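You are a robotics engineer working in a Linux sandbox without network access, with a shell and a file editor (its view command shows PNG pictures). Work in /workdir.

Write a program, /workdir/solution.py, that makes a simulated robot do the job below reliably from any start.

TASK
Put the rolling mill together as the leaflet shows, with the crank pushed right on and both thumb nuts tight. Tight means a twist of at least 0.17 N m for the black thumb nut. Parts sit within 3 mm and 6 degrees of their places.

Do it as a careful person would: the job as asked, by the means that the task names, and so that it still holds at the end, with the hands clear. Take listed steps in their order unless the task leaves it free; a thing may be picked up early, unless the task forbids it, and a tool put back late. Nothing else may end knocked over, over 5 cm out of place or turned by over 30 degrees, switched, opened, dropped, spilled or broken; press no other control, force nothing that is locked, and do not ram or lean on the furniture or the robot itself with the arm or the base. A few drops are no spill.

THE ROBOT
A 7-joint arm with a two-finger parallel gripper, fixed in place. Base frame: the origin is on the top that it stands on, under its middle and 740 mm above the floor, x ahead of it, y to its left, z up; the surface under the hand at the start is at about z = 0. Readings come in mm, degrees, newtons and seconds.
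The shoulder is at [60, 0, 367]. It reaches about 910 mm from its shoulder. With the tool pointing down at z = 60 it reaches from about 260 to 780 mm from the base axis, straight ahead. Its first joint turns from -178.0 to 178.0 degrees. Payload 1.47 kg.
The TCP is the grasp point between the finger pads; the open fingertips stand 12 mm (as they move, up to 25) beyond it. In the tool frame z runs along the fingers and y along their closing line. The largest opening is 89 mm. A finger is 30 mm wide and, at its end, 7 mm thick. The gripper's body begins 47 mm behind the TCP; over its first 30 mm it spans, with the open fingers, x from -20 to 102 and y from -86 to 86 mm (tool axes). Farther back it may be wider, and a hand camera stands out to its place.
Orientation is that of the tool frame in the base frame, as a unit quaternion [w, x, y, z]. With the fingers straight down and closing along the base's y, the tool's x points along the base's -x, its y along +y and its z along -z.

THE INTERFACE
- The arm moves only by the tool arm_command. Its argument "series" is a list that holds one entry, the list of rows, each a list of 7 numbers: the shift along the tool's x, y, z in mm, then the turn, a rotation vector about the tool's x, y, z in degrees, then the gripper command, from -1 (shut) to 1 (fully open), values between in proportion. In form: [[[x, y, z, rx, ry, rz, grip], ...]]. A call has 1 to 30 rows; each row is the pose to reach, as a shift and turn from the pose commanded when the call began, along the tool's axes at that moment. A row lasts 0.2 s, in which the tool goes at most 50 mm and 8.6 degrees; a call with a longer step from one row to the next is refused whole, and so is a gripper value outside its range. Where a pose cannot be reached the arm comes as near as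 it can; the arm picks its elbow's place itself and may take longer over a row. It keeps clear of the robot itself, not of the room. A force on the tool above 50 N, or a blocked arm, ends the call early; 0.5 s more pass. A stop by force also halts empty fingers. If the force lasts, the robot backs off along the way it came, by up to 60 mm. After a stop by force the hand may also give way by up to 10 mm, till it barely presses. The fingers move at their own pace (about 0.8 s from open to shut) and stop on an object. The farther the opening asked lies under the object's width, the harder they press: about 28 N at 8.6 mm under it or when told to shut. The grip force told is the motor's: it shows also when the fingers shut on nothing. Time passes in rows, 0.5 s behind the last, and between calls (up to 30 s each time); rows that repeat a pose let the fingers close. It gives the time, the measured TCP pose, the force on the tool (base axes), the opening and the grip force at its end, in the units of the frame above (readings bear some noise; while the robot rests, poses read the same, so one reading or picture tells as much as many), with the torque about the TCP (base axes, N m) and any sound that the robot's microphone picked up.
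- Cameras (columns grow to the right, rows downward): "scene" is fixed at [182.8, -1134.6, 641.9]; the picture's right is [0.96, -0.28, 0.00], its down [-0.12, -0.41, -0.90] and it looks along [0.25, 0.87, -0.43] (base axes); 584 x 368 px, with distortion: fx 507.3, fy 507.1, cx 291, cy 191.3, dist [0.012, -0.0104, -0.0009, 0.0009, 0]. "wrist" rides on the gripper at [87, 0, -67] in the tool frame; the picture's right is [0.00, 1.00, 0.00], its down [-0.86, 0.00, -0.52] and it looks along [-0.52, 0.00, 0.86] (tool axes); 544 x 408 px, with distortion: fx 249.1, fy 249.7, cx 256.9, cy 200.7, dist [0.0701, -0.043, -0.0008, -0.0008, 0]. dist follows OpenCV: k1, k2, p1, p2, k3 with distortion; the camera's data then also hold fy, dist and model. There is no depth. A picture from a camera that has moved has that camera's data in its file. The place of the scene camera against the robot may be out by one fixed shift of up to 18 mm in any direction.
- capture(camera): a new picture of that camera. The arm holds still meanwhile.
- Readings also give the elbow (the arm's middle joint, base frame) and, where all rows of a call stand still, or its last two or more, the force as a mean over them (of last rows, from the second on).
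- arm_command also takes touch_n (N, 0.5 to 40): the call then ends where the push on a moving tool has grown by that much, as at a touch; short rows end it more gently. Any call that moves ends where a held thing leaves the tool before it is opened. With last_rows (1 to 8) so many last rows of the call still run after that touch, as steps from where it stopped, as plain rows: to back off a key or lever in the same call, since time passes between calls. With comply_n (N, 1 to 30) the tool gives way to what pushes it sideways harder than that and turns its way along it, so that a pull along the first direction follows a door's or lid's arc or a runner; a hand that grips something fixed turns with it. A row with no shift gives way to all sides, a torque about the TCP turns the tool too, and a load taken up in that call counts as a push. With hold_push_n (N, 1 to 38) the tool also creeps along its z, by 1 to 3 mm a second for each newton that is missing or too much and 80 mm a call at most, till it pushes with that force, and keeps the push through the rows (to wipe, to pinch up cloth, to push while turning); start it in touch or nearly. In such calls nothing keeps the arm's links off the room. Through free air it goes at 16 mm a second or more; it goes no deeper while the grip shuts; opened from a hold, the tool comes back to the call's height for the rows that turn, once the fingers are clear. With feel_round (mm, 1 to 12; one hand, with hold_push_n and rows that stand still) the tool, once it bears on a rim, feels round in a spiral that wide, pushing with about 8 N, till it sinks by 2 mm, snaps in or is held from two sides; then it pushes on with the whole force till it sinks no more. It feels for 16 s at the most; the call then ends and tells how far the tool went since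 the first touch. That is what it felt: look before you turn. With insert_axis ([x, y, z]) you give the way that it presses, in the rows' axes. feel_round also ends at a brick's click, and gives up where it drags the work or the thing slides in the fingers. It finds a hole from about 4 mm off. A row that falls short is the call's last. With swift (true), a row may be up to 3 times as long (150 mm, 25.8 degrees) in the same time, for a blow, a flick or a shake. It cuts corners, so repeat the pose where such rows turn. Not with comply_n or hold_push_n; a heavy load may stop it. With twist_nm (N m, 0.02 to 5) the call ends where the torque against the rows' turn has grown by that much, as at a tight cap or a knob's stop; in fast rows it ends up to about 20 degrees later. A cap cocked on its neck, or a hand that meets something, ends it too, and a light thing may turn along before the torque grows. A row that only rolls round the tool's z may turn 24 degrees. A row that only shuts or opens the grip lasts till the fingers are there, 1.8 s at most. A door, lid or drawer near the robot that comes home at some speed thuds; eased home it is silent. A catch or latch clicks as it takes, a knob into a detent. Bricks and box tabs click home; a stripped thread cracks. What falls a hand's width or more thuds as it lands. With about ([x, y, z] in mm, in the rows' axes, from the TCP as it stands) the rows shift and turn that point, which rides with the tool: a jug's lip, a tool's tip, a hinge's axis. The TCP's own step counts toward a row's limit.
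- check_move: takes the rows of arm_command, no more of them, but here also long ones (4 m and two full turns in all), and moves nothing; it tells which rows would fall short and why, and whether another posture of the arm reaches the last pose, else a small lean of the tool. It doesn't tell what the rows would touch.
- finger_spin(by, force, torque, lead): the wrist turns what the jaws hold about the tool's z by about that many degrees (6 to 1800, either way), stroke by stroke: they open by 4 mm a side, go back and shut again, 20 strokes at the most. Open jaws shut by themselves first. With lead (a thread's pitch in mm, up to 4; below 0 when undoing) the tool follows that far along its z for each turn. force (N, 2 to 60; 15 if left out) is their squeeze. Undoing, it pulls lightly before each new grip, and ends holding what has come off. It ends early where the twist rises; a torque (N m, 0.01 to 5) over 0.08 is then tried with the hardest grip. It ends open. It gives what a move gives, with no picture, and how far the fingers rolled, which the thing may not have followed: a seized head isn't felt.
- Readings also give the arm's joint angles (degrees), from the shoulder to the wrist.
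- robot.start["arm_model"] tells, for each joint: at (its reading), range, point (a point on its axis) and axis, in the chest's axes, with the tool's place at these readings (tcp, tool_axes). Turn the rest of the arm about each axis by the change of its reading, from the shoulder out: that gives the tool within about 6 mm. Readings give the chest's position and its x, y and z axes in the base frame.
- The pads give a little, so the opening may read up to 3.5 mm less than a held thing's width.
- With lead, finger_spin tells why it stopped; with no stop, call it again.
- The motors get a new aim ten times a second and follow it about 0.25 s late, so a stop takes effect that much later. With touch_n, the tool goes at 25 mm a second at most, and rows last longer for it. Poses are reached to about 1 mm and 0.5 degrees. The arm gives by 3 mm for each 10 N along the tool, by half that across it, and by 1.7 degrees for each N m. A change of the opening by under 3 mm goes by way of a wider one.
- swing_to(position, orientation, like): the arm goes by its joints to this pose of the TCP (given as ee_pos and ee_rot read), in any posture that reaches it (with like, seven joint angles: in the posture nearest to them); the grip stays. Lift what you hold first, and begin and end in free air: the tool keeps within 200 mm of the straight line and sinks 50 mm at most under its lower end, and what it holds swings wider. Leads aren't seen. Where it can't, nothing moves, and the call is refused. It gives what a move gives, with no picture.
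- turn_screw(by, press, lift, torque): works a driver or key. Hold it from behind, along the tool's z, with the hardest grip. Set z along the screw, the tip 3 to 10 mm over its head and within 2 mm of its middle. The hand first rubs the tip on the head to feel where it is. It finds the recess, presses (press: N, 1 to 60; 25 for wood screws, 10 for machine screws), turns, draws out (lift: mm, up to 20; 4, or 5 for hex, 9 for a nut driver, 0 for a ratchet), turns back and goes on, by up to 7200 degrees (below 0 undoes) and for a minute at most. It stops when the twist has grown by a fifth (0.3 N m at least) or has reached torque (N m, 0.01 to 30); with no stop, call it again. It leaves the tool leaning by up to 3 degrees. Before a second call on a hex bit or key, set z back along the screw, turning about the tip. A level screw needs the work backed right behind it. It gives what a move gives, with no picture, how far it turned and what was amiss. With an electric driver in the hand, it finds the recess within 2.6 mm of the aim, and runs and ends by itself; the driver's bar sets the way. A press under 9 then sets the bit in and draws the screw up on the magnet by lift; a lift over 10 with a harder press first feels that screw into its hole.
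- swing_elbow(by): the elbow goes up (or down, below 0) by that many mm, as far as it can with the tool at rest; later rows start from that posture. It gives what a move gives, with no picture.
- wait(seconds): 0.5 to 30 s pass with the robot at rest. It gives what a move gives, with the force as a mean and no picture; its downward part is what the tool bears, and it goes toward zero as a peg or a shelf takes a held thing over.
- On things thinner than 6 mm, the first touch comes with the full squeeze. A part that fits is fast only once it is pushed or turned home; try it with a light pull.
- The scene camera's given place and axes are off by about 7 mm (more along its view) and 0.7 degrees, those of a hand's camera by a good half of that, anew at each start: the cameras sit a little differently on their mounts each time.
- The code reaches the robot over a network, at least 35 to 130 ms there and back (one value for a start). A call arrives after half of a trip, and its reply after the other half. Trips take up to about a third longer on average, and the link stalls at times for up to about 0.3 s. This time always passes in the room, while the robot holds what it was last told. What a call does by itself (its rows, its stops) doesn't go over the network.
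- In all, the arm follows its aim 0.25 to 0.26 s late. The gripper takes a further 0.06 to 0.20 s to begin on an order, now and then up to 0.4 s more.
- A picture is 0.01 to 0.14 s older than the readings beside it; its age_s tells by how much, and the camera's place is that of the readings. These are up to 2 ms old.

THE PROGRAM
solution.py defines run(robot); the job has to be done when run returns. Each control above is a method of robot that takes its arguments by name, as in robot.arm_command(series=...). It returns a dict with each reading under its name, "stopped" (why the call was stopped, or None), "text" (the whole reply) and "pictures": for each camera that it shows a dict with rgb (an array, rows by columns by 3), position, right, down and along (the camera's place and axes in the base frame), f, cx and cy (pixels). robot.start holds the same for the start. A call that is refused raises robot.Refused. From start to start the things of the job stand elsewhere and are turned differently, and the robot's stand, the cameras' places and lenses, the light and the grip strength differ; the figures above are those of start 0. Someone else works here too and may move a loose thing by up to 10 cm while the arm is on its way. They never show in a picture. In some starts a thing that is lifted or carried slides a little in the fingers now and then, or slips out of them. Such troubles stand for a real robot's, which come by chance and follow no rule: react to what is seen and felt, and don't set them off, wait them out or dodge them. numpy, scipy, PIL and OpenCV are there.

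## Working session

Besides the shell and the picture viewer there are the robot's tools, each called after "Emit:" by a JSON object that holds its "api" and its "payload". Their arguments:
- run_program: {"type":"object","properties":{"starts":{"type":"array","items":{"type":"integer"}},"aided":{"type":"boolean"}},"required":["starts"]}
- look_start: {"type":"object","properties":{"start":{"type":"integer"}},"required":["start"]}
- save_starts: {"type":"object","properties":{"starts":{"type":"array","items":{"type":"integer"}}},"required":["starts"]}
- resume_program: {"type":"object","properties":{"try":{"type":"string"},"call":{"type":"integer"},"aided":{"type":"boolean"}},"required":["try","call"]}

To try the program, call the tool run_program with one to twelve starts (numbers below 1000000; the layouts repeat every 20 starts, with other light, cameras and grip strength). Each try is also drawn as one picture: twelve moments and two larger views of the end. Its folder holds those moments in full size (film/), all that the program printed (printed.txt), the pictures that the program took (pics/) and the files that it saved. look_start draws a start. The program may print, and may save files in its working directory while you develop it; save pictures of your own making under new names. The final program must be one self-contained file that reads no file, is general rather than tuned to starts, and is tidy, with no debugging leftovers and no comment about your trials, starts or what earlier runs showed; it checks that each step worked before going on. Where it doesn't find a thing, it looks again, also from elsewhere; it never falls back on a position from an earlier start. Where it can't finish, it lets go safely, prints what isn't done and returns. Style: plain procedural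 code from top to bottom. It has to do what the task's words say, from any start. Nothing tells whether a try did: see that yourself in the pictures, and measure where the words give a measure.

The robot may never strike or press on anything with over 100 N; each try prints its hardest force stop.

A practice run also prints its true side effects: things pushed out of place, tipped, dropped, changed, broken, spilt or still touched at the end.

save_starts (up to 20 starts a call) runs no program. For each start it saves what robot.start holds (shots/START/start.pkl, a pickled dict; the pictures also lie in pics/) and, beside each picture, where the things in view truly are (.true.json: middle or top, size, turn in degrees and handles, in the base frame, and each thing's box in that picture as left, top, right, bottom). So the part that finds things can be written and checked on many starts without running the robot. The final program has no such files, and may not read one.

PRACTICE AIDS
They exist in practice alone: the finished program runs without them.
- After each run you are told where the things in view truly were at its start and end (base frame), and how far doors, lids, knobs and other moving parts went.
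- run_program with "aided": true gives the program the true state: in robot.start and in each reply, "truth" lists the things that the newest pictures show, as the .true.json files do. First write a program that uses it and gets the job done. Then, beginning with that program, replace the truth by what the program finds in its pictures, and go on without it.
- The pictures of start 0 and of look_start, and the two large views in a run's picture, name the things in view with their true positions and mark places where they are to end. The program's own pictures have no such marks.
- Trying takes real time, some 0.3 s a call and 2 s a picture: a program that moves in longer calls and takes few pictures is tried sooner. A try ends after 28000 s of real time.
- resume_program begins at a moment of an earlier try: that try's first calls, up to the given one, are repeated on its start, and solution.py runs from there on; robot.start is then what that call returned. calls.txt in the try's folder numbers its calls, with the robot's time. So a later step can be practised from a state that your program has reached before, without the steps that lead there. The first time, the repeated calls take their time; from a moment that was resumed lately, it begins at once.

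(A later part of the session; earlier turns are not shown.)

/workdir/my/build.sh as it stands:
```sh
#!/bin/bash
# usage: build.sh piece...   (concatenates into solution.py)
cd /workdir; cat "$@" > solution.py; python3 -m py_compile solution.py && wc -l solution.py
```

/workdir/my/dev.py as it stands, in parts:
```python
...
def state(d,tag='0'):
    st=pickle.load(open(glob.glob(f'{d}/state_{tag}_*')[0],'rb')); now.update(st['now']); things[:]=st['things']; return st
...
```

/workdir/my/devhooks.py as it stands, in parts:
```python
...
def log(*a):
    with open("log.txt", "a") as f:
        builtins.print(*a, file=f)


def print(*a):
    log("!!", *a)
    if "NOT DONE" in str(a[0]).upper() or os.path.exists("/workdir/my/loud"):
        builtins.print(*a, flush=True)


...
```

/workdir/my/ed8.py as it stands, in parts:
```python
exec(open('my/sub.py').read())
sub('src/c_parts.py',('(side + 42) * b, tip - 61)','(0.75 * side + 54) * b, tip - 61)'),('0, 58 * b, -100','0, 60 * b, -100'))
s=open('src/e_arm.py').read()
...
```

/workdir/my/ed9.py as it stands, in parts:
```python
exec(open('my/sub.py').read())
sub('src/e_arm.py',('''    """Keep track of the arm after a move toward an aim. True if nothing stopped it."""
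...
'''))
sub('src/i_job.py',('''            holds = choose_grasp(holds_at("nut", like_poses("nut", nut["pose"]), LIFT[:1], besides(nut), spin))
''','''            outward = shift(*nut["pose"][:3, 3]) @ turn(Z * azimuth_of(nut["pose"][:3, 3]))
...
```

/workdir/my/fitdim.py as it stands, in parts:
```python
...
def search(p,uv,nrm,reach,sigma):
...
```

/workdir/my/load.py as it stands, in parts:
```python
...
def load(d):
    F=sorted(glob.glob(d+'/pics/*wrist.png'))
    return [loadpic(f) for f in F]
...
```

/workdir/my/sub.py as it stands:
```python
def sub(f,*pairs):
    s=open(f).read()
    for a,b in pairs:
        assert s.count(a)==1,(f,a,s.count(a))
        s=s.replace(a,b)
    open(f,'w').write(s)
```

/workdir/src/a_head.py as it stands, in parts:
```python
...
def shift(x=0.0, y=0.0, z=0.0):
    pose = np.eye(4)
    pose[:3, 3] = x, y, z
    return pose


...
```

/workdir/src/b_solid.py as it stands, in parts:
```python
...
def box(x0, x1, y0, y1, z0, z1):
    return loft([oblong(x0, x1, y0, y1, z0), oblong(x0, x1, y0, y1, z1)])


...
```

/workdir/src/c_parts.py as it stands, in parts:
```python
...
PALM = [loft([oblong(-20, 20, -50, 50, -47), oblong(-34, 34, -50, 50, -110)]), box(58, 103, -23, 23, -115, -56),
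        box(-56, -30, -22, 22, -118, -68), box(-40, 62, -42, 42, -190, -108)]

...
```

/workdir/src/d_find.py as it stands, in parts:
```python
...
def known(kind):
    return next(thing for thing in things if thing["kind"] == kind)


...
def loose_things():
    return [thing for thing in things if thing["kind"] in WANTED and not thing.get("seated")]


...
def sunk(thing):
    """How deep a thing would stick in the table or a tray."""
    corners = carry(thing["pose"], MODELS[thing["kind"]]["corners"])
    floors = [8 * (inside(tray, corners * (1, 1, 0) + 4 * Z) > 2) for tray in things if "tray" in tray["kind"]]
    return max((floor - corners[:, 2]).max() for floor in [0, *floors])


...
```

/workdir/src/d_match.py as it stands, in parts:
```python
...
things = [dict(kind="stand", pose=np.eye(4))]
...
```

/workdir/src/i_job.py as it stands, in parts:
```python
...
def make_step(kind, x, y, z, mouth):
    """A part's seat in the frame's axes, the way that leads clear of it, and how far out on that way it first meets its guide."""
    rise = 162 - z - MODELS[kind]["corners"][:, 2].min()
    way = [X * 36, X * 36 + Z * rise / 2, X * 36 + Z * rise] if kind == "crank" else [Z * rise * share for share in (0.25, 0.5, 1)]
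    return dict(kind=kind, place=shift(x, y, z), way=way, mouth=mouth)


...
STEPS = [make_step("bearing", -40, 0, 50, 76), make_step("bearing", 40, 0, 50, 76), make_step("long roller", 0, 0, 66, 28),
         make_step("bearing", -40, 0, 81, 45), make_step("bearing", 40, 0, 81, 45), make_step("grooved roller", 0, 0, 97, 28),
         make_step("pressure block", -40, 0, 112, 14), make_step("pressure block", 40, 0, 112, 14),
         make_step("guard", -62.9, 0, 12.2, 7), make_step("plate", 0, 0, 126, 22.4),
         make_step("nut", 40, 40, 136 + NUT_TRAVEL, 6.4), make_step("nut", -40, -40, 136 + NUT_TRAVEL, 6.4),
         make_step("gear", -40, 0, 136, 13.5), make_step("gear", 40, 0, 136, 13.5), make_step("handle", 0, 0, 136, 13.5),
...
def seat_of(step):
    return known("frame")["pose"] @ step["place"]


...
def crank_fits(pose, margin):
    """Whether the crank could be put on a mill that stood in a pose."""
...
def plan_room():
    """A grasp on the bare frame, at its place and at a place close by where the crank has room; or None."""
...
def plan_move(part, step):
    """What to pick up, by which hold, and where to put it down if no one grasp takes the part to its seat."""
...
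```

```bash
cd /workdir && export OMP_NUM_THREADS=1 OPENBLAS_NUM_THREADS=1 && cat my/mc.py | head -60; cat my/mc2.py | head -50; cat my/scene.py | head -40
```

```text
"""planner Monte Carlo on dropped parts: mc.py seed n kinds rundirs..."""
exec(open('my/dev.py').read())
def save(t): pass
rng=np.random.default_rng(int(sys.argv[1])); N=int(sys.argv[2]); kinds=sys.argv[3].split(',')
def scene(d,k):
    state(d); frame=known('frame')
    for step in STEPS[:k]:
        c=[t for t in things if t['kind']==step['kind'] and not t.get('seated')]
        if c: c[0].update(pose=seat_of(step),seated=True)
        else: things.append(dict(kind=step['kind'],pose=seat_of(step),seated=True))
def drop(part,rest):
    m=MODELS[part['kind']]; o=centre_of(part); f=centre_of(known('frame'))
    for _ in range(200):
        p=o+(f-o)*rng.random()**2+rng.normal(0,55,3); p[2]=0
        T=shift(*p)@turn(Z*rng.uniform(0,360))@shift(*-carry(rest,m['middle'])[:2],-carry(rest,m['corners'])[:,2].min())@rest
        t=dict(part,pose=T); s=sunk(t)
        t['pose']=T=shift(z=max(s,0))@T
        if np.hypot(p[0]-60,p[1])>860 or p[0]<150: continue
        if all(distances(m,T[None],MODELS[u['kind']],u['pose'])[0]>-0.5 for u in besides(part)): return T
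res={}
for i in range(N):
    d=sys.argv[4+rng.integers(len(sys.argv)-4)]
    k=rng.choice([j for j,s in enumerate(STEPS) if kinds==['all'] or s['kind'].split()[0] in kinds]); step=STEPS[k]; scene(d,k); kind=step['kind']
    c=[t for t in things if t['kind']==kind and not t.get('seated')]
    if not c: continue
    part=c[rng.integers(len(c))]; r=rng.integers(len(MODELS[kind]['rests'])); part['pose']=drop(part,MODELS[kind]['rests'][r])
    p0=centre_of(part); t0=time.time(); hist=[]; ok=False
    for _ in range(5):
        try: q,hold,aside=plan_move(part,step)
        except Trouble: hist.append('STUCK'); break
        lean=angle_between((hold['pose']@inverse(hold['grip']))[:3,2],-Z)
        if not aside: ok=True; hist.append(f"in c{hold['cost']:.0f} l{lean:.0f}"); break
        T=aside[0]; up=max(0,-sunk(dict(q,pose=T)))
        hist.append(f"{'' if q is part else 'NB '}{'R ' if hold['rough'] else ''}t{angle_between(T[:3,2],Z):.0f} c{hold['cost']:.0f} l{lean:.0f} up{up:.0f}")
        q['pose']=shift(z=-up)@T
    res.setdefault((kind,r),[]).append(ok)
    if not ok or len(hist)>2 or time.time()-t0>15 or any('R ' in h or 'NB' in h for h in hist): print('OK  ' if ok else 'FAIL',d[-7:],kind,r,p0.round(),f'r={np.hypot(p0[0]-60,p0[1]):.0f}',hist,f'{time.time()-t0:.0f}s',flush=True)
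print({f'{k[0][:4]}{k[1]}':f'{sum(v)}/{len(v)}' for k,v in sorted(res.items())})
"""frame yaw/place MC: are all seats reachable? mc2.py seed n"""
exec(open('my/dev.py').read())
def save(t): pass
rng=np.random.default_rng(int(sys.argv[1])); D=open('my/layouts.txt').read().split()
for i in range(int(sys.argv[2])):
    d=D[rng.integers(len(D))]; state(d); things[:]=fixed_things(); frame=known('frame'); c=centre_of(frame); P=frame['pose']
    for _ in range(50):
        frame['pose']=shift(*(c[:2]+rng.normal(0,15,2)))@turn(Z*rng.uniform(0,360))@shift(*-MODELS['frame']['middle'][:2])
        gap=clearance('frame',[frame['pose']],besides(frame))[0]
        if gap>5: break
    else: continue
    t0=time.time(); out=[]
    if not crank_fits(frame['pose'],0):
        h=plan_room(); out.append('ROOM' if h else 'NOROOM')
        if h: frame['pose']=h[1]['pose']
    worst=0
    for k,step in enumerate(STEPS):
        h=choose_grasp(seats(step,list(things)))
        if not h: out.append(f'NO {k} {step["kind"]}')
        elif h[0]['cost']>8: out.append(f'{k}:{h[0]["cost"]:.0f}')
        part=dict(kind=step['kind'],pose=seat_of(step),seated=True); things.append(part)
        if step['kind']=='nut':
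            spin=one_grasp(shift(z=10.5) @ turn(X * 180) @ shift(z=4.5 - fingertip(25)), 25)
            outward = shift(*part["pose"][:3, 3]) @ turn(Z * azimuth_of(part["pose"][:3, 3]))
            h=choose_grasp(holds_at("nut", [outward @ turn(Z * twist) for twist in SPIN_TWISTS], LIFT[:1], besides(part), spin))
            if not h: out.append('NOSPIN')
            tool=outward@spin['tools'][0]; r=room([tool@turn(Z*a) for a in range(0,360,10)],None,36,besides(part)).min()
            if r<5: out.append(f'spin room {r:.0f}')
    e=carry(inverse(known('easel')['pose']),centre_of(frame))
    print(d[5:],centre_of(frame)[:2].round(),round(yaw_of(frame['pose'])),'easel',e[:2].round(),f'gap {gap:.0f}',out,f'{time.time()-t0:.0f}s',flush=True)
"""approximate scenes from truth for planner tests"""
def truth_pose(kind,x):
    m=MODELS[kind]; t=x['tilt']; R=turn(Z*x['yaw'])
    if t>60 and 'roller' not in kind: R=R@(m['rests'][1] if kind!='nut' else turn(X*90))
    T=shift(*x['centre'])@R@shift(*-m['middle'])
    low=carry(T,m['corners'])[:,2].min()
    return shift(z=max(0,-low))@T
def truth_scene(s):
    reset(); inv={v:k for k,v in NAMES.items()}
    for x in truth(s):
        k=inv[x['name']]; things.append(dict(kind=k,pose=truth_pose(k,x),merit=1))
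```

```bash
cd /workdir && export OMP_NUM_THREADS=1 OPENBLAS_NUM_THREADS=1 && cat > my/reg.py <<'E'
"""plan all steps of all layouts: reg.py tag [old]"""
exec(open('my/dev.py').read())
def save(t): pass
if 'old' in sys.argv: PALM.pop()
out={}
for d in open('my/layouts.txt').read().split():
    state(d); row=[]
    if not crank_fits(known('frame')['pose'],0): known('frame')['pose']=plan_room()[1]['pose']
    for step in STEPS:
        c=[t for t in loose_things() if t['kind']==step['kind']]
        if not c: things.append(dict(kind=step['kind'],pose=seat_of(step),seated=True)); row.append(None); continue
        part=max(c,key=merit_of); hist=[]
        for _ in range(4):
            try: q,hold,aside=plan_move(part,step)
            except Trouble: hist.append(99); break
            hist.append(round(float(hold['cost']),1))
            if not aside: break
            q['pose']=shift(z=-max(0,-sunk(dict(q,pose=aside[0]))))@aside[0]
        part.update(pose=seat_of(step),seated=True); row.append(hist)
    out[d]=row
pickle.dump(out,open(f'my/reg_{sys.argv[1]}.pkl','wb'))
E
python3 - <<'E'
exec(open('my/sub.py').read())
sub('src/c_parts.py',('''box(-40, 62, -42, 42, -190, -108)]''','''box(-40, 62, -42, 42, -190, -108), box(20, 29, -23, 23, -110, -47)]'''))
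E
(timeout 560 python3 my/reg.py a old & timeout 560 python3 my/reg.py b; wait); cat > my/regc.py <<'E'
import pickle,sys
a,b=[pickle.load(open(f'my/reg_{x}.pkl','rb')) for x in sys.argv[1:3]]
for d in a:
    for k,(x,y) in enumerate(zip(a[d],b[d])):
        if x and (len(x)!=len(y) or abs(x[-1]-y[-1])>.4 or 99 in y): print(d[5:],k,x,y)
E
python3 my/regc.py a b
```

```text
030_start68 1 [2.2] [3.3]
033_start114 1 [4.3] [1.4, 0.6]
030_start59 1 [1.1] [2.3]
```

```bash
cd /workdir; python3 - <<'E'
import glob,re,numpy as np,collections
S=collections.defaultdict(list); T=collections.Counter(); n=0
for f in sorted(glob.glob('runs/0[234]*/log.txt')):
    if int(f[5:8])<28: continue
    kind=None; n+=1
    for l in open(f):
        m=re.match(r' (\w[\w ]*?) (ROUGH )?aside=',l)
        if m: kind=m.group(1)
        m=re.search(r'insert off \[\s*(\S+)\s+(\S+)\s+([^\s\]]+)',l)
        if m: S[kind].append((float(m.group(1 if kind=='crank' else 3)),f[5:-8]))
        if l.startswith('!!'): T[l[3:].strip()[:60]]+=1
print(n)
for k,v in S.items():
    x=np.array([a for a,_ in v]); print(k,len(x),np.percentile(x,[0,5,50,95]).round(1),sorted([a for a,_ in v if a>2]))
for k,c in T.most_common(40): print(c,k)
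E
```

```text
60
bearing 212 [-1.2 -0.3  0.   3.5] [2.8, 3.0, 3.2, 3.4, 3.7, 3.7, 4.1, 4.3, 4.5, 4.6, 4.7, 4.7, 5.1, 22.8, 27.9]
long roller 53 [-4.5 -1.8  0.   0.8] []
grooved roller 53 [-0.3 -0.2  0.1 25.9] [22.8, 24.4, 24.5, 24.9, 25.1, 25.1, 25.5, 25.8, 26.0, 26.1, 26.5]
pressure block 105 [-1.3 -0.5 -0.1  0.4] []
plate 52 [-1.5 -0.4  0.   0.6] [18.6, 21.0]
nut 104 [-0.9 -0.5  0.   0.3] [4.1, 5.3]
gear 102 [-0.7 -0.4 -0.   0.2] [11.6]
handle 50 [-1.4 -0.7 -0.1  0.4] []
crank 48 [-4.4 -2.3 -1.3  0.1] []
29 crank: no free view
13 bearing: it slipped in the fingers or out of them
10 bearing: the grasp missed
9 pressure block: it slipped in the fingers or out of them
8 crank: it has turned in the fingers
6 guard: it slipped in the fingers or out of them
6 handle: it slipped in the fingers or out of them
6 crank: it slipped in the fingers or out of them
6 no free way
5 plate: it slipped in the fingers or out of them
4 nut: the mill isn't where it was
4 guard: it has turned in the fingers
4 bearing: the fingers met something
3 crank: it doesn't lie as it seemed to
3 guard: the fingers met something
3 plate: it has turned in the fingers
3 grooved roller: it slipped in the fingers or out of them
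3 grooved roller: it doesn't lie as it seemed to
3 gear: it slipped in the fingers or out of them
2 handle: it doesn't lie as it seemed to
2 Not done: crank (the crank couldn't be fitted)
2 Not done: gear, handle, crank (the gear couldn't be fitted)
2 gear: it doesn't sit in the fingers as it did
2 long roller: it doesn't lie as it seemed to
2 crank: no way to grasp it
2 pressure block: it has turned in the fingers
2 crank: it doesn't sit in the fingers as it did
2 Not done: plate, nut, nut, gear, gear, handle, crank (the pl
2 Not done: bearing, bearing, long roller, bearing, bearing, g
2 bearing: it has turned in the fingers
2 pressure block: the grasp missed
1 nut: the fingers met something
1 nut: it doesn't lie as it seemed to
1 nut: no way to grasp it
1 gear: it doesn't lie as it seemed to
1 guard: it doesn't lie as it seemed to
1 plate: it doesn't sit in the fingers as it did
1 handle: the grasp missed
1 Not done: pressure block, guard, plate, nut, nut, gear, gear
1 long roller: it doesn't sit in the fingers as it did
```

```bash
cd /workdir && python3 - <<'E'
import glob,re,numpy as np,collections
A=collections.defaultdict(list)
for f in sorted(glob.glob('runs/0[234]*/log.txt')):
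    if int(f[5:8])<28: continue
    t=open(f).read()
    for m in re.finditer(r' (grooved|long) roller aside=False cost \S+ lean (\d+).*\n(?:  (?!insert).*\n|LATE.*\n)*  insert off \[([^\]]*)\].*\n((?:  feel.*\n)*)  after merit (\S+).*\n  sits \[([^\]]*)\]',t):
        off=np.array(m.group(3).split(),float); fe=[np.array(x.split(),float) for x in re.findall(r'\[([^\]]*)\] \[',m.group(4))]
        s=np.array(m.group(6).split(),float)
        A[m.group(1)].append([off[0],s[0],off[2]>2])
        if fe: print(f[5:-8],m.group(2),off,fe,s)
for k,v in A.items(): v=np.array(v); print(k,len(v),v[v[:,2]==0].mean(0).round(2),v[v[:,2]==0].std(0).round(2))
E
```

```text
029_start58 4 [ 0.5  0.3 25.1] [array([-1. , -0.6, -0.6])] [ 0.6 -0.2  2.3]
029_start74 4 [-1.7 -0.5 22.8] [array([ 1.6, -1.7, -4.2])] [-0.1 -0.9 -0.7]
030_start61 18 [ 0.5 -0.1 26. ] [array([-0.3, -0.6, -1.1])] [0.3 0.4 0.5]
030_start80 20 [ 0.6  0.1 26.5] [array([-1.6, -0.2, -0.5])] [0.3 0.  2. ]
033_start73 11 [ 0.3 -0.3 24.9] [array([-2. ,  1.1, -0.2])] [0.3 1.2 3. ]
033_start75 15 [ 0.4 -0.7 26.1] [array([-2.7, -1.8, -1.1])] [-0.3 -0.5  3.1]
033_start83 7 [ 0.5 -0.3 25.1] [array([-0.9, -0.7, -0.8])] [ 0.2 -1.   0.9]
036_start93 12 [ 0.4  0.3 24.5] [array([-0.7,  1.5, -1. ])] [0.5 0.8 2.1]
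037_start99 15 [ 0.4 -1.1 25.8] [array([-0.8, -1. , -0.4])] [ 0.5 -0.4 -0.3]
042_start142 4 [-0.  -0.2 25.5] [array([-3.2,  0.8, -0.1])] [0.5 0.6 2.3]
042_start144 14 [-0.3  0.3 24.4] [array([-0.3, -0.6, -0.6])] [ 0.5  0.4 -0.3]
long 53 [0.2  0.19 0.  ] [0.53 0.62 0.  ]
grooved 53 [0.02 0.19 0.  ] [0.45 0.55 0.  ]
```

```bash
cd /workdir && python3 - <<'E'
exec(open('my/sub.py').read())
sub('src/i_job.py',('make_step("grooved roller", 0, 0, 97, 28)','make_step("grooved roller", -0.5, 0, 97, 28)'))
E
grep -h -B4 "grasp missed" runs/0[34]*/log.txt | grep -E "grasp off|confirm|aside=" | cut -c1-90 | paste - - - | cut -c1-230 | sed 's/  */ /g'; rm -rf runs/038_*/pics runs/040_*/pics; my/build.sh $(cat my/pieces) my/devhooks.py
```

```text
 bearing aside=False cost 0.5 lean 0 call 36 t=49	 confirm flat=True merit 0.82 moved 0.6 [0.6 0.3] tilt 0	 grasp off [-0.1 0.2 0.4] gap 0.0 of 24 force [-0.09 0.1 0.21]
 bearing aside=False cost 1.1 lean 10 call 54 t=113	 confirm flat=True merit 0.79 moved 0.4 [0.4 0.5] tilt 0	 grasp off [ 0.2 -0.1 -0.6] gap 0.0 of 24 force [ 0.1 -0.02 -0.06]
 bearing aside=False cost 0.6 lean 2 call 93 t=170	 confirm flat=True merit 0.72 moved 1.0 [1. 1.9] tilt 0	 grasp off [0. 0.1 0.5] gap 0.2 of 24 force [-0.01 -0.07 -0.03]
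 bearing aside=False cost 0.5 lean 0 call 53 t=105	 confirm flat=True merit 0.78 moved 0.8 [0.8 0.6] tilt 0	 grasp off [ 0.9 -0.6 0.3] gap 0.4 of 24 force [-0.03 -0.09 -0.02]
 bearing aside=True cost 8.5 lean 40 call 156 t=284	 confirm flat=True merit 0.72 moved 0.9 [0.9 0.6] tilt 90	 grasp off [-0.9 -0.4 0.3] gap 0.0 of 34 force [ 0.11 -0.03 0.07]
 plate aside=False cost 2.4 lean 17 call 245 t=403	 confirm flat=False merit 0.78 moved 0.5 [0.3 0.1] tilt 7	 grasp off [-1. 0.7 0.1] gap 0.2 of 36 force [-0.06 -0.07 0.04]
 bearing aside=False cost 0.5 lean 0 call 90 t=158	 confirm flat=True merit 0.77 moved 0.4 [0.4 0.3] tilt 0	 grasp off [-0.3 -1. -0.5] gap 0.0 of 24 force [-0.04 -0.22 -0.23]
 pressure block aside=False cost 3.6 lean 2 call 144 t=255	 confirm flat=True merit 0.80 moved 0.8 [0.8 1.8] tilt 0	 grasp off [ 0.4 0.1 -0.2] gap 0.1 of 24 force [ 0.08 0.02 -0.26]
 pressure block aside=False cost 3.4 lean 15 call 241 t=422	 confirm flat=False merit 0.74 moved 0.2 [0.1 0.3] tilt 16	 grasp off [ 0.2 0.9 -1.3] gap 0.0 of 24 force [-0.09 -0.03 0.29]
 bearing aside=False cost 0.5 lean 0 call 89 t=164	 confirm flat=True merit 0.83 moved 0.4 [0.4 0.4] tilt 0	 grasp off [ 0.5 -0.2 -1.7] gap 0.0 of 24 force [ 0.04 -0.05 0. ]
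 nut aside=False cost 1.0 lean 1 call 286 t=450	 confirm flat=True merit 0.86 moved 1.0 [1. 1.3] tilt 0	 grasp off [-0.4 -0.1 -1.3] gap 0.0 of 25 force [-0.09 0.09 -0.24]
 bearing aside=False cost 2.0 lean 10 call 35 t=47	 confirm flat=True merit 0.78 moved 0.5 [0.5 0.5] tilt 0	 grasp off [ 0.7 -0.5 -0.3] gap 0.0 of 24 force [-0.21 0.19 -0.04]
2123 solution.py
```

Emit:
{"api": "run_program", "payload": {"starts": [153,155,158,140,145,150,154,156]}}

```text
start 153: the program ran to its end; ended at 894 s after 388 calls; force stops 0; side effects: none; picture: runs/043_start153/film.png
truly, at the start (base frame, mm): rolling mill frame middle [481.0, 45.0, 74.0], turned 21.0 degrees; bronze bearing block middle [417.0, -83.0, 24.0], turned -21.0 degrees; bronze bearing block middle [446.0, -201.0, 24.0], turned 111.0 degrees; bronze bearing block middle [273.0, -326.0, 12.0], turned -118.0 degrees; bronze bearing block middle [400.0, -156.0, 24.0], turned 42.0 degrees; long shaft roller middle [280.0, -96.0, 28.0], turned 46.0 degrees; steel pressure block middle [499.0, -272.0, 6.0], turned 117.0 degrees; grooved roller middle [317.0, -152.0, 28.0], turned 46.0 degrees; steel pressure block middle [667.0, -33.0, 6.0], turned -117.0 degrees; yellow gear guard middle [565.0, -72.0, 54.0], turned -68.0 degrees; mill top plate middle [662.0, 354.0, 19.0], turned 148.0 degrees; brass adjusting gear middle [697.0, 110.0, 21.0], turned 45.0 degrees; brass adjusting gear middle [757.0, 170.0, 21.0], turned 45.0 degrees; red adjusting handle middle [626.0, 149.0, 42.0], turned -21.0 degrees; rolling mill crank middle [773.0, 242.0, 37.0], turned 138.0 degrees; black thumb nut middle [694.0, -92.0, 8.0], turned 111.0 degrees
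truly, at the end (base frame, mm): rolling mill frame middle [481.0, 44.0, 74.0], turned 21.0 degrees; bronze bearing block middle [532.0, 64.0, 66.0], turned 21.0 degrees; bronze bearing block middle [533.0, 63.0, 97.0], turned -159.0 degrees; long shaft roller middle [503.0, 53.0, 66.0], turned 21.0 degrees; steel pressure block middle [533.0, 63.0, 118.0], turned 21.0 degrees; grooved roller middle [489.0, 46.0, 97.0], turned 21.0 degrees; steel pressure block middle [459.0, 35.0, 118.0], turned -159.0 degrees; yellow gear guard middle [437.0, 28.0, 66.0], turned 21.0 degrees; mill top plate middle [496.0, 51.0, 138.0], turned -159.0 degrees; brass adjusting gear middle [459.0, 36.0, 141.0], turned 6.0 degrees; brass adjusting gear middle [534.0, 64.0, 141.0], turned -9.0 degrees; red adjusting handle middle [496.0, 51.0, 162.0], turned 21.0 degrees; rolling mill crank middle [566.0, 78.0, 47.0], turned 20.0 degrees; black thumb nut middle [519.0, 101.0, 143.0], turned 76.0 degrees; black thumb nut middle [472.0, -2.0, 143.0], turned -139.0 degrees; rolling mill leaflet middle [370.0, 256.0, 133.0], turned 46.0 degrees

start 155: the program ran to its end; ended at 1195 s after 534 calls; force stops 0; side effects: none; picture: runs/043_start155/film.png
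truly, at the start (base frame, mm): rolling mill frame middle [475.0, 105.0, 74.0], turned -67.0 degrees; bronze bearing block middle [459.0, -51.0, 16.0], turned 14.0 degrees; bronze bearing block middle [235.0, -276.0, 21.0], turned -67.0 degrees; bronze bearing block middle [197.0, -202.0, 24.0], turned 111.0 degrees; bronze bearing block middle [607.0, 49.0, 16.0], turned -63.0 degrees; long shaft roller middle [239.0, -70.0, 28.0], turned 45.0 degrees; steel pressure block middle [307.0, -338.0, 13.0], turned 139.0 degrees; grooved roller middle [275.0, -126.0, 28.0], turned 45.0 degrees; steel pressure block middle [349.0, 54.0, 6.0], turned 105.0 degrees; yellow gear guard middle [557.0, -128.0, 54.0], turned -41.0 degrees; mill top plate middle [651.0, 309.0, 27.0], turned -69.0 degrees; brass adjusting gear middle [689.0, 153.0, 21.0], turned 51.0 degrees; brass adjusting gear middle [743.0, 219.0, 21.0], turned 51.0 degrees; red adjusting handle middle [752.0, 26.0, 26.0], turned -74.0 degrees; rolling mill crank middle [792.0, 292.0, 37.0], turned 24.0 degrees; black thumb nut middle [782.0, 88.0, 10.0], turned -120.0 degrees
truly, at the end (base frame, mm): rolling mill frame middle [474.0, 105.0, 74.0], turned -67.0 degrees; bronze bearing block middle [465.0, 128.0, 66.0], turned 113.0 degrees; bronze bearing block middle [496.0, 54.0, 97.0], turned -67.0 degrees; bronze bearing block middle [464.0, 127.0, 97.0], turned 113.0 degrees; bronze bearing block middle [496.0, 55.0, 66.0], turned -67.0 degrees; long shaft roller middle [484.0, 83.0, 66.0], turned -67.0 degrees; grooved roller middle [479.0, 96.0, 97.0], turned -67.0 degrees; yellow gear guard middle [456.0, 148.0, 66.0], turned -67.0 degrees; mill top plate middle [480.0, 90.0, 138.0], turned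 -67.0 degrees; brass adjusting gear middle [465.0, 127.0, 141.0], turned 83.0 degrees; brass adjusting gear middle [495.0, 53.0, 141.0], turned 83.0 degrees; red adjusting handle middle [480.0, 90.0, 162.0], turned -62.0 degrees; rolling mill crank middle [510.0, 21.0, 47.0], turned -67.0 degrees; black thumb nut middle [428.0, 112.0, 143.0], turned -90.0 degrees; black thumb nut middle [532.0, 70.0, 143.0], turned -60.0 degrees; rolling mill leaflet middle [299.0, 235.0, 133.0], turned 41.0 degrees

start 158: the program ran to its end; ended at 1102 s after 515 calls; force stops 0; side effects: none; picture: runs/043_start158/film.png
truly, at the start (base frame, mm): rolling mill frame middle [549.0, 31.0, 74.0], turned 34.0 degrees; bronze bearing block middle [310.0, -309.0, 24.0], turned 30.0 degrees; bronze bearing block middle [610.0, -65.0, 16.0], turned -144.0 degrees; bronze bearing block middle [465.0, -108.0, 24.0], turned 35.0 degrees; bronze bearing block middle [290.0, -14.0, 19.0], turned 123.0 degrees; long shaft roller middle [289.0, -101.0, 28.0], turned 45.0 degrees; steel pressure block middle [364.0, -387.0, 10.0], turned -54.0 degrees; grooved roller middle [325.0, -157.0, 28.0], turned 45.0 degrees; steel pressure block middle [507.0, -254.0, 10.0], turned -8.0 degrees; yellow gear guard middle [440.0, 9.0, 19.0], turned -1.0 degrees; mill top plate middle [635.0, 198.0, 28.0], turned 48.0 degrees; brass adjusting gear middle [702.0, 107.0, 21.0], turned 48.0 degrees; brass adjusting gear middle [759.0, 170.0, 21.0], turned 48.0 degrees; red adjusting handle middle [802.0, 291.0, 34.0], turned 98.0 degrees; rolling mill crank middle [654.0, 301.0, 37.0], turned -10.0 degrees; black thumb nut middle [662.0, -29.0, 8.0], turned 128.0 degrees
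truly, at the end (base frame, mm): rolling mill frame middle [549.0, 31.0, 74.0], turned 34.0 degrees; bronze bearing block middle [594.0, 62.0, 66.0], turned -146.0 degrees; bronze bearing block middle [595.0, 61.0, 97.0], turned -147.0 degrees; long shaft roller middle [567.0, 44.0, 66.0], turned 34.0 degrees; grooved roller middle [557.0, 36.0, 97.0], turned 33.0 degrees; steel pressure block middle [595.0, 61.0, 118.0], turned -146.0 degrees; yellow gear guard middle [509.0, 5.0, 66.0], turned 33.0 degrees; mill top plate middle [562.0, 40.0, 138.0], turned 34.0 degrees; brass adjusting gear middle [529.0, 18.0, 141.0], turned 34.0 degrees; brass adjusting gear middle [595.0, 62.0, 141.0], turned 4.0 degrees; red adjusting handle middle [563.0, 40.0, 162.0], turned 34.0 degrees; rolling mill crank middle [625.0, 82.0, 47.0], turned 34.0 degrees; black thumb nut middle [573.0, 95.0, 143.0], turned -154.0 degrees; black thumb nut middle [550.0, -16.0, 143.0], turned -111.0 degrees; rolling mill leaflet middle [337.0, 215.0, 133.0], turned 45.0 degrees; roller board middle [354.0, -177.0, 15.0], turned 45.0 degrees

start 140: the program ran to its end; ended at 1170 s after 531 calls; force stops 0; side effects: none; picture: runs/043_start140/film.png
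truly, at the start (base frame, mm): rolling mill frame middle [527.0, 38.0, 74.0], turned 48.0 degrees; bronze bearing block middle [308.0, -263.0, 24.0], turned -111.0 degrees; bronze bearing block middle [267.0, -351.0, 16.0], turned -9.0 degrees; bronze bearing block middle [424.0, 161.0, 16.0], turned -18.0 degrees; bronze bearing block middle [425.0, -71.0, 24.0], turned -41.0 degrees; long shaft roller middle [243.0, -50.0, 28.0], turned 46.0 degrees; steel pressure block middle [381.0, -180.0, 14.0], turned -39.0 degrees; grooved roller middle [280.0, -105.0, 28.0], turned 46.0 degrees; steel pressure block middle [336.0, 26.0, 14.0], turned 155.0 degrees; yellow gear guard middle [412.0, 77.0, 9.0], turned -15.0 degrees; mill top plate middle [525.0, 234.0, 26.0], turned 135.0 degrees; brass adjusting gear middle [646.0, 136.0, 21.0], turned 45.0 degrees; brass adjusting gear middle [706.0, 196.0, 21.0], turned 45.0 degrees; red adjusting handle middle [763.0, 405.0, 12.0], turned 142.0 degrees; rolling mill crank middle [768.0, 258.0, 37.0], turned 21.0 degrees; black thumb nut middle [638.0, -5.0, 8.0], turned -97.0 degrees
truly, at the end (base frame, mm): rolling mill frame middle [527.0, 38.0, 74.0], turned 48.0 degrees; long shaft roller middle [540.0, 55.0, 66.0], turned 48.0 degrees; steel pressure block middle [510.0, 20.0, 118.0], turned -132.0 degrees; yellow gear guard middle [495.0, 3.0, 66.0], turned 48.0 degrees; mill top plate middle [538.0, 49.0, 138.0], turned -132.0 degrees; brass adjusting gear middle [511.0, 19.0, 141.0], turned 19.0 degrees; brass adjusting gear middle [565.0, 79.0, 141.0], turned -27.0 degrees; red adjusting handle middle [538.0, 50.0, 162.0], turned -132.0 degrees; rolling mill crank middle [587.0, 107.0, 47.0], turned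 48.0 degrees; black thumb nut middle [540.0, -7.0, 143.0], turned -81.0 degrees; black thumb nut middle [534.0, 106.0, 143.0], turned 143.0 degrees; rolling mill leaflet middle [307.0, 255.0, 133.0], turned 43.0 degrees; roller board middle [308.0, -124.0, 15.0], turned 46.0 degrees; gear board middle [677.0, 224.0, 40.0], turned 45.0 degrees

start 145: the program ran to its end; ended at 1080 s after 489 calls; force stops 0; side effects: none; picture: runs/043_start145/film.png
truly, at the start (base frame, mm): rolling mill frame middle [518.0, -30.0, 74.0], turned 64.0 degrees; bronze bearing block middle [447.0, -161.0, 20.0], turned -80.0 degrees; bronze bearing block middle [158.0, -225.0, 24.0], turned -61.0 degrees; bronze bearing block middle [238.0, -236.0, 24.0], turned -69.0 degrees; bronze bearing block middle [274.0, -342.0, 21.0], turned -145.0 degrees; long shaft roller middle [178.0, -76.0, 28.0], turned 45.0 degrees; steel pressure block middle [382.0, -238.0, 11.0], turned -97.0 degrees; grooved roller middle [214.0, -132.0, 28.0], turned 45.0 degrees; steel pressure block middle [325.0, -198.0, 14.0], turned -169.0 degrees; yellow gear guard middle [261.0, 52.0, 13.0], turned -160.0 degrees; mill top plate middle [405.0, 112.0, 12.0], turned 136.0 degrees; brass adjusting gear middle [577.0, 154.0, 21.0], turned 35.0 degrees; brass adjusting gear middle [647.0, 203.0, 21.0], turned 35.0 degrees; red adjusting handle middle [650.0, 408.0, 34.0], turned 56.0 degrees; rolling mill crank middle [669.0, 317.0, 37.0], turned -168.0 degrees; black thumb nut middle [666.0, 91.0, 16.0], turned -9.0 degrees
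truly, at the end (base frame, mm): rolling mill frame middle [518.0, -30.0, 74.0], turned 64.0 degrees; long shaft roller middle [528.0, -9.0, 66.0], turned 64.0 degrees; steel pressure block middle [507.0, -53.0, 118.0], turned -116.0 degrees; yellow gear guard middle [497.0, -73.0, 66.0], turned 63.0 degrees; mill top plate middle [525.0, -17.0, 138.0], turned -115.0 degrees; brass adjusting gear middle [508.0, -53.0, 141.0], turned 19.0 degrees; brass adjusting gear middle [542.0, 19.0, 141.0], turned 19.0 degrees; red adjusting handle middle [525.0, -17.0, 162.0], turned 64.0 degrees; rolling mill crank middle [557.0, 52.0, 47.0], turned 64.0 degrees; black thumb nut middle [507.0, 37.0, 143.0], turned -90.0 degrees; black thumb nut middle [543.0, -70.0, 143.0], turned -48.0 degrees; rolling mill leaflet middle [267.0, 287.0, 133.0], turned 47.0 degrees; gear board middle [623.0, 236.0, 40.0], turned 35.0 degrees

start 150: the program ran to its end; ended at 1047 s after 458 calls; force stops 0; side effects: none; picture: runs/043_start150/film.png
truly, at the start (base frame, mm): rolling mill frame middle [442.0, 138.0, 74.0], turned -142.0 degrees; bronze bearing block middle [445.0, -178.0, 19.0], turned 175.0 degrees; bronze bearing block middle [268.0, 80.0, 24.0], turned -22.0 degrees; bronze bearing block middle [610.0, 70.0, 16.0], turned -131.0 degrees; bronze bearing block middle [508.0, 54.0, 16.0], turned 151.0 degrees; long shaft roller middle [219.0, -30.0, 28.0], turned 45.0 degrees; steel pressure block middle [325.0, 4.0, 14.0], turned -3.0 degrees; grooved roller middle [255.0, -86.0, 28.0], turned 45.0 degrees; steel pressure block middle [444.0, -15.0, 6.0], turned -179.0 degrees; yellow gear guard middle [254.0, -254.0, 62.0], turned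 -56.0 degrees; mill top plate middle [562.0, 287.0, 28.0], turned 43.0 degrees; brass adjusting gear middle [620.0, 191.0, 21.0], turned 43.0 degrees; brass adjusting gear middle [682.0, 249.0, 21.0], turned 43.0 degrees; red adjusting handle middle [763.0, 320.0, 34.0], turned 75.0 degrees; rolling mill crank middle [665.0, 363.0, 37.0], turned 171.0 degrees; black thumb nut middle [674.0, 67.0, 12.0], turned -142.0 degrees
truly, at the end (base frame, mm): rolling mill frame middle [442.0, 138.0, 74.0], turned -142.0 degrees; bronze bearing block middle [399.0, 104.0, 97.0], turned -141.0 degrees; bronze bearing block middle [463.0, 153.0, 97.0], turned -142.0 degrees; bronze bearing block middle [400.0, 104.0, 66.0], turned -142.0 degrees; bronze bearing block middle [463.0, 153.0, 66.0], turned 38.0 degrees; long shaft roller middle [425.0, 124.0, 66.0], turned -142.0 degrees; grooved roller middle [436.0, 133.0, 97.0], turned -142.0 degrees; steel pressure block middle [400.0, 104.0, 118.0], turned -142.0 degrees; yellow gear guard middle [480.0, 167.0, 66.0], turned -141.0 degrees; mill top plate middle [431.0, 129.0, 138.0], turned 38.0 degrees; brass adjusting gear middle [463.0, 154.0, 141.0], turned 24.0 degrees; brass adjusting gear middle [400.0, 104.0, 141.0], turned 9.0 degrees; red adjusting handle middle [431.0, 130.0, 162.0], turned -142.0 degrees; rolling mill crank middle [371.0, 81.0, 47.0], turned -142.0 degrees; black thumb nut middle [437.0, 185.0, 143.0], turned -30.0 degrees; black thumb nut middle [424.0, 72.0, 143.0], turned -69.0 degrees

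start 154: the program ran to its end; ended at 1029 s after 443 calls; force stops 0; side effects: none; picture: runs/043_start154/film.png
truly, at the start (base frame, mm): rolling mill frame middle [254.0, 395.0, 74.0], turned -154.0 degrees; bronze bearing block middle [433.0, -59.0, 12.0], turned 114.0 degrees; bronze bearing block middle [321.0, 249.0, 21.0], turned -155.0 degrees; bronze bearing block middle [432.0, 395.0, 16.0], turned 106.0 degrees; bronze bearing block middle [501.0, 107.0, 16.0], turned 104.0 degrees; long shaft roller middle [218.0, 121.0, 28.0], turned 88.0 degrees; steel pressure block middle [384.0, 300.0, 6.0], turned 104.0 degrees; grooved roller middle [283.0, 104.0, 28.0], turned 88.0 degrees; steel pressure block middle [453.0, 470.0, 6.0], turned 14.0 degrees; yellow gear guard middle [375.0, 127.0, 62.0], turned -174.0 degrees; mill top plate middle [247.0, 587.0, 28.0], turned 117.0 degrees; brass adjusting gear middle [365.0, 570.0, 21.0], turned 90.0 degrees; brass adjusting gear middle [365.0, 655.0, 21.0], turned 90.0 degrees; red adjusting handle middle [140.0, 646.0, 26.0], turned 86.0 degrees; rolling mill crank middle [216.0, 735.0, 37.0], turned 120.0 degrees; black thumb nut middle [488.0, 541.0, 8.0], turned 101.0 degrees
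truly, at the end (base frame, mm): rolling mill frame middle [308.0, 399.0, 74.0], turned -125.0 degrees; bronze bearing block middle [323.0, 420.0, 97.0], turned -125.0 degrees; bronze bearing block middle [277.0, 355.0, 97.0], turned 55.0 degrees; bronze bearing block middle [277.0, 355.0, 66.0], turned -125.0 degrees; bronze bearing block middle [323.0, 420.0, 66.0], turned -125.0 degrees; long shaft roller middle [295.0, 382.0, 66.0], turned -125.0 degrees; steel pressure block middle [277.0, 354.0, 118.0], turned -125.0 degrees; grooved roller middle [302.0, 392.0, 97.0], turned -125.0 degrees; steel pressure block middle [322.0, 420.0, 118.0], turned 56.0 degrees; yellow gear guard middle [336.0, 438.0, 66.0], turned -125.0 degrees; mill top plate middle [299.0, 388.0, 138.0], turned 55.0 degrees; brass adjusting gear middle [276.0, 355.0, 141.0], turned 40.0 degrees; brass adjusting gear middle [323.0, 421.0, 141.0], turned 25.0 degrees; red adjusting handle middle [300.0, 389.0, 162.0], turned 56.0 degrees; rolling mill crank middle [255.0, 325.0, 47.0], turned -125.0 degrees; black thumb nut middle [290.0, 443.0, 143.0], turned 138.0 degrees

start 156: the program ran to its end; ended at 1130 s after 522 calls; force stops 0; side effects: none; picture: runs/043_start156/film.png
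truly, at the start (base frame, mm): rolling mill frame middle [488.0, -32.0, 74.0], turned 147.0 degrees; bronze bearing block middle [605.0, -85.0, 16.0], turned 57.0 degrees; bronze bearing block middle [274.0, -435.0, 16.0], turned -138.0 degrees; bronze bearing block middle [282.0, -397.0, 12.0], turned 30.0 degrees; bronze bearing block middle [668.0, -64.0, 16.0], turned 32.0 degrees; long shaft roller middle [249.0, -119.0, 28.0], turned 45.0 degrees; steel pressure block middle [304.0, -20.0, 14.0], turned 77.0 degrees; grooved roller middle [285.0, -175.0, 28.0], turned 45.0 degrees; steel pressure block middle [453.0, -274.0, 11.0], turned -8.0 degrees; yellow gear guard middle [155.0, -224.0, 14.0], turned 59.0 degrees; mill top plate middle [562.0, 153.0, 28.0], turned -76.0 degrees; brass adjusting gear middle [661.0, 74.0, 21.0], turned 45.0 degrees; brass adjusting gear middle [721.0, 134.0, 21.0], turned 45.0 degrees; red adjusting handle middle [790.0, 16.0, 26.0], turned 176.0 degrees; rolling mill crank middle [715.0, 291.0, 37.0], turned 115.0 degrees; black thumb nut middle [720.0, -48.0, 8.0], turned 106.0 degrees
truly, at the end (base frame, mm): rolling mill frame middle [488.0, -32.0, 74.0], turned 147.0 degrees; bronze bearing block middle [442.0, -3.0, 66.0], turned 147.0 degrees; bronze bearing block middle [509.0, -46.0, 97.0], turned -33.0 degrees; bronze bearing block middle [442.0, -2.0, 97.0], turned -33.0 degrees; bronze bearing block middle [509.0, -46.0, 66.0], turned 147.0 degrees; long shaft roller middle [469.0, -20.0, 66.0], turned 147.0 degrees; grooved roller middle [481.0, -28.0, 97.0], turned 147.0 degrees; yellow gear guard middle [527.0, -58.0, 66.0], turned 146.0 degrees; mill top plate middle [476.0, -24.0, 138.0], turned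 147.0 degrees; brass adjusting gear middle [509.0, -46.0, 141.0], turned -32.0 degrees; brass adjusting gear middle [443.0, -2.0, 141.0], turned -48.0 degrees; red adjusting handle middle [476.0, -24.0, 162.0], turned 147.0 degrees; rolling mill crank middle [411.0, 17.0, 47.0], turned 147.0 degrees; black thumb nut middle [420.0, -36.0, 143.0], turned 121.0 degrees; black thumb nut middle [530.0, -12.0, 143.0], turned 14.0 degrees; rolling mill leaflet middle [292.0, 186.0, 133.0], turned 39.0 degrees
```

```bash
cd /workdir; grep -E "^!!|SHORT|REFUSED|TURNED|leads" runs/043_*/log.txt | cut -c1-220; ls runs/043_start155; grep -n -i "handle" runs/043_start155/log.txt | cut -c1-260
```

```text
runs/043_start140/log.txt:!! guard: it slipped in the fingers or out of them
runs/043_start140/log.txt:!! crank: it slipped in the fingers or out of them
runs/043_start140/log.txt:  TURNED 0.45 14
runs/043_start140/log.txt:!! crank: it has turned in the fingers
runs/043_start145/log.txt:  REFUSED [ -1.  32.  -3. 109. -19.  95. 164.] [-71. -37.   0. 152.   0.  66.  60.] it found no way there; nothing moved
runs/043_start145/log.txt:  TURNED 0.61 3
runs/043_start145/log.txt:!! long roller: it has turned in the fingers
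runs/043_start145/log.txt:!! pressure block: the grasp missed
runs/043_start150/log.txt:!! gear: it slipped in the fingers or out of them
runs/043_start155/log.txt:!! long roller: it slipped in the fingers or out of them
runs/043_start155/log.txt:!! bearing: it slipped in the fingers or out of them
runs/043_start155/log.txt:  REFUSED [-52.   2. -14. 140.   6.  54.  14.] [-83. -56.   0. 164.  -0.  71.  92.] it found no way there; nothing moved
runs/043_start155/log.txt:!! crank: it slipped in the fingers or out of them
runs/043_start156/log.txt:!! bearing: it slipped in the fingers or out of them
runs/043_start156/log.txt:!! guard: it won't go in
runs/043_start158/log.txt:  leads handle []
runs/043_start158/log.txt:  leads handle [(0.48, [801.0, 290.0, 34.0], 2)]
calls.txt
film
film.png
log.txt
note_0040_before.pkl
note_0044_closed.pkl
note_0049_hover.pkl
note_0054_after.pkl
note_0058_before.pkl
note_0062_closed.pkl
note_0067_hover.pkl
note_0072_after.pkl
note_0078_examine.pkl
note_0078_examine2.pkl
note_0082_before.pkl
note_0086_closed.pkl
note_0098_hunt.pkl
note_0102_examine.pkl
note_0102_examine2.pkl
note_0105_before.pkl
note_0109_closed.pkl
note_0115_hover.pkl
note_0120_after.pkl
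note_0124_before.pkl
note_0128_closed.pkl
note_0142_hunt.pkl
note_0148_examine.pkl
note_0148_examine2.pkl
note_0151_before.pkl
note_0155_closed.pkl
note_0160_hover.pkl
note_0165_after.pkl
note_0171_examine.pkl
note_0171_examine2.pkl
note_0174_before.pkl
note_0178_closed.pkl
note_0183_hover.pkl
note_0188_after.pkl
note_0192_before.pkl
note_0196_closed.pkl
note_0202_hover.pkl
note_0207_after.pkl
note_0211_before.pkl
note_0215_closed.pkl
note_0220_hover.pkl
note_0225_after.pkl
note_0231_examine.pkl
note_0231_examine2.pkl
note_0235_before.pkl
note_0239_closed.pkl
note_0244_hover.pkl
note_0249_after.pkl
note_0252_before.pkl
note_0256_closed.pkl
note_0261_hover.pkl
note_0267_after.pkl
note_0272_examine.pkl
note_0272_examine2.pkl
note_0277_examine.pkl
note_0277_examine2.pkl
note_0281_before.pkl
note_0285_closed.pkl
note_0290_hover.pkl
note_0295_after.pkl
note_0299_before.pkl
note_0303_closed.pkl
note_0308_hover.pkl
note_0313_after.pkl
note_0316_nut.pkl
note_0327_nut.pkl
note_0338_examine.pkl
note_0338_examine2.pkl
note_0342_before.pkl
note_0346_closed.pkl
note_0351_aside.pkl
note_0359_before.pkl
note_0363_closed.pkl
note_0368_hover.pkl
note_0373_after.pkl
note_0376_nut.pkl
note_0386_nut.pkl
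note_0390_before.pkl
note_0394_closed.pkl
note_0399_hover.pkl
note_0404_after.pkl
note_0410_examine.pkl
note_0410_examine2.pkl
note_0413_before.pkl
note_0417_closed.pkl
note_0422_hover.pkl
note_0427_after.pkl
note_0433_examine.pkl
note_0433_examine2.pkl
note_0436_before.pkl
note_0440_closed.pkl
note_0445_hover.pkl
note_0450_after.pkl
note_0454_before.pkl
note_0458_closed.pkl
note_0462_aside.pkl
note_0471_examine.pkl
note_0471_examine2.pkl
note_0474_before.pkl
note_0478_closed.pkl
note_0491_hunt.pkl
note_0495_examine.pkl
note_0495_examine2.pkl
note_0499_before.pkl
note_0503_closed.pkl
note_0508_aside.pkl
note_0517_examine.pkl
note_0517_examine2.pkl
note_0520_before.pkl
note_0524_closed.pkl
note_0527_hover.pkl
note_0532_after.pkl
pics
printed.txt
solution.py
state_0_35.pkl
state_10_295.pkl
state_11_327.pkl
state_12_386.pkl
state_13_404.pkl
state_14_427.pkl
state_15_450.pkl
state_1_54.pkl
state_2_78.pkl
state_3_120.pkl
state_4_165.pkl
state_5_188.pkl
state_6_207.pkl
state_7_225.pkl
state_8_249.pkl
state_9_272.pkl
state_end_534.pkl
survey.pkl
trace.txt
169:   stale [('handle', [753.0, 25.0, 27.0])]
219:  look 3 handle [753.  25.  27.] [('', 0.62, [753.0, 25.0, 26.0], 0)]
220: handle aside=False cost 0.5 lean 0 call 433 t=1016
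```

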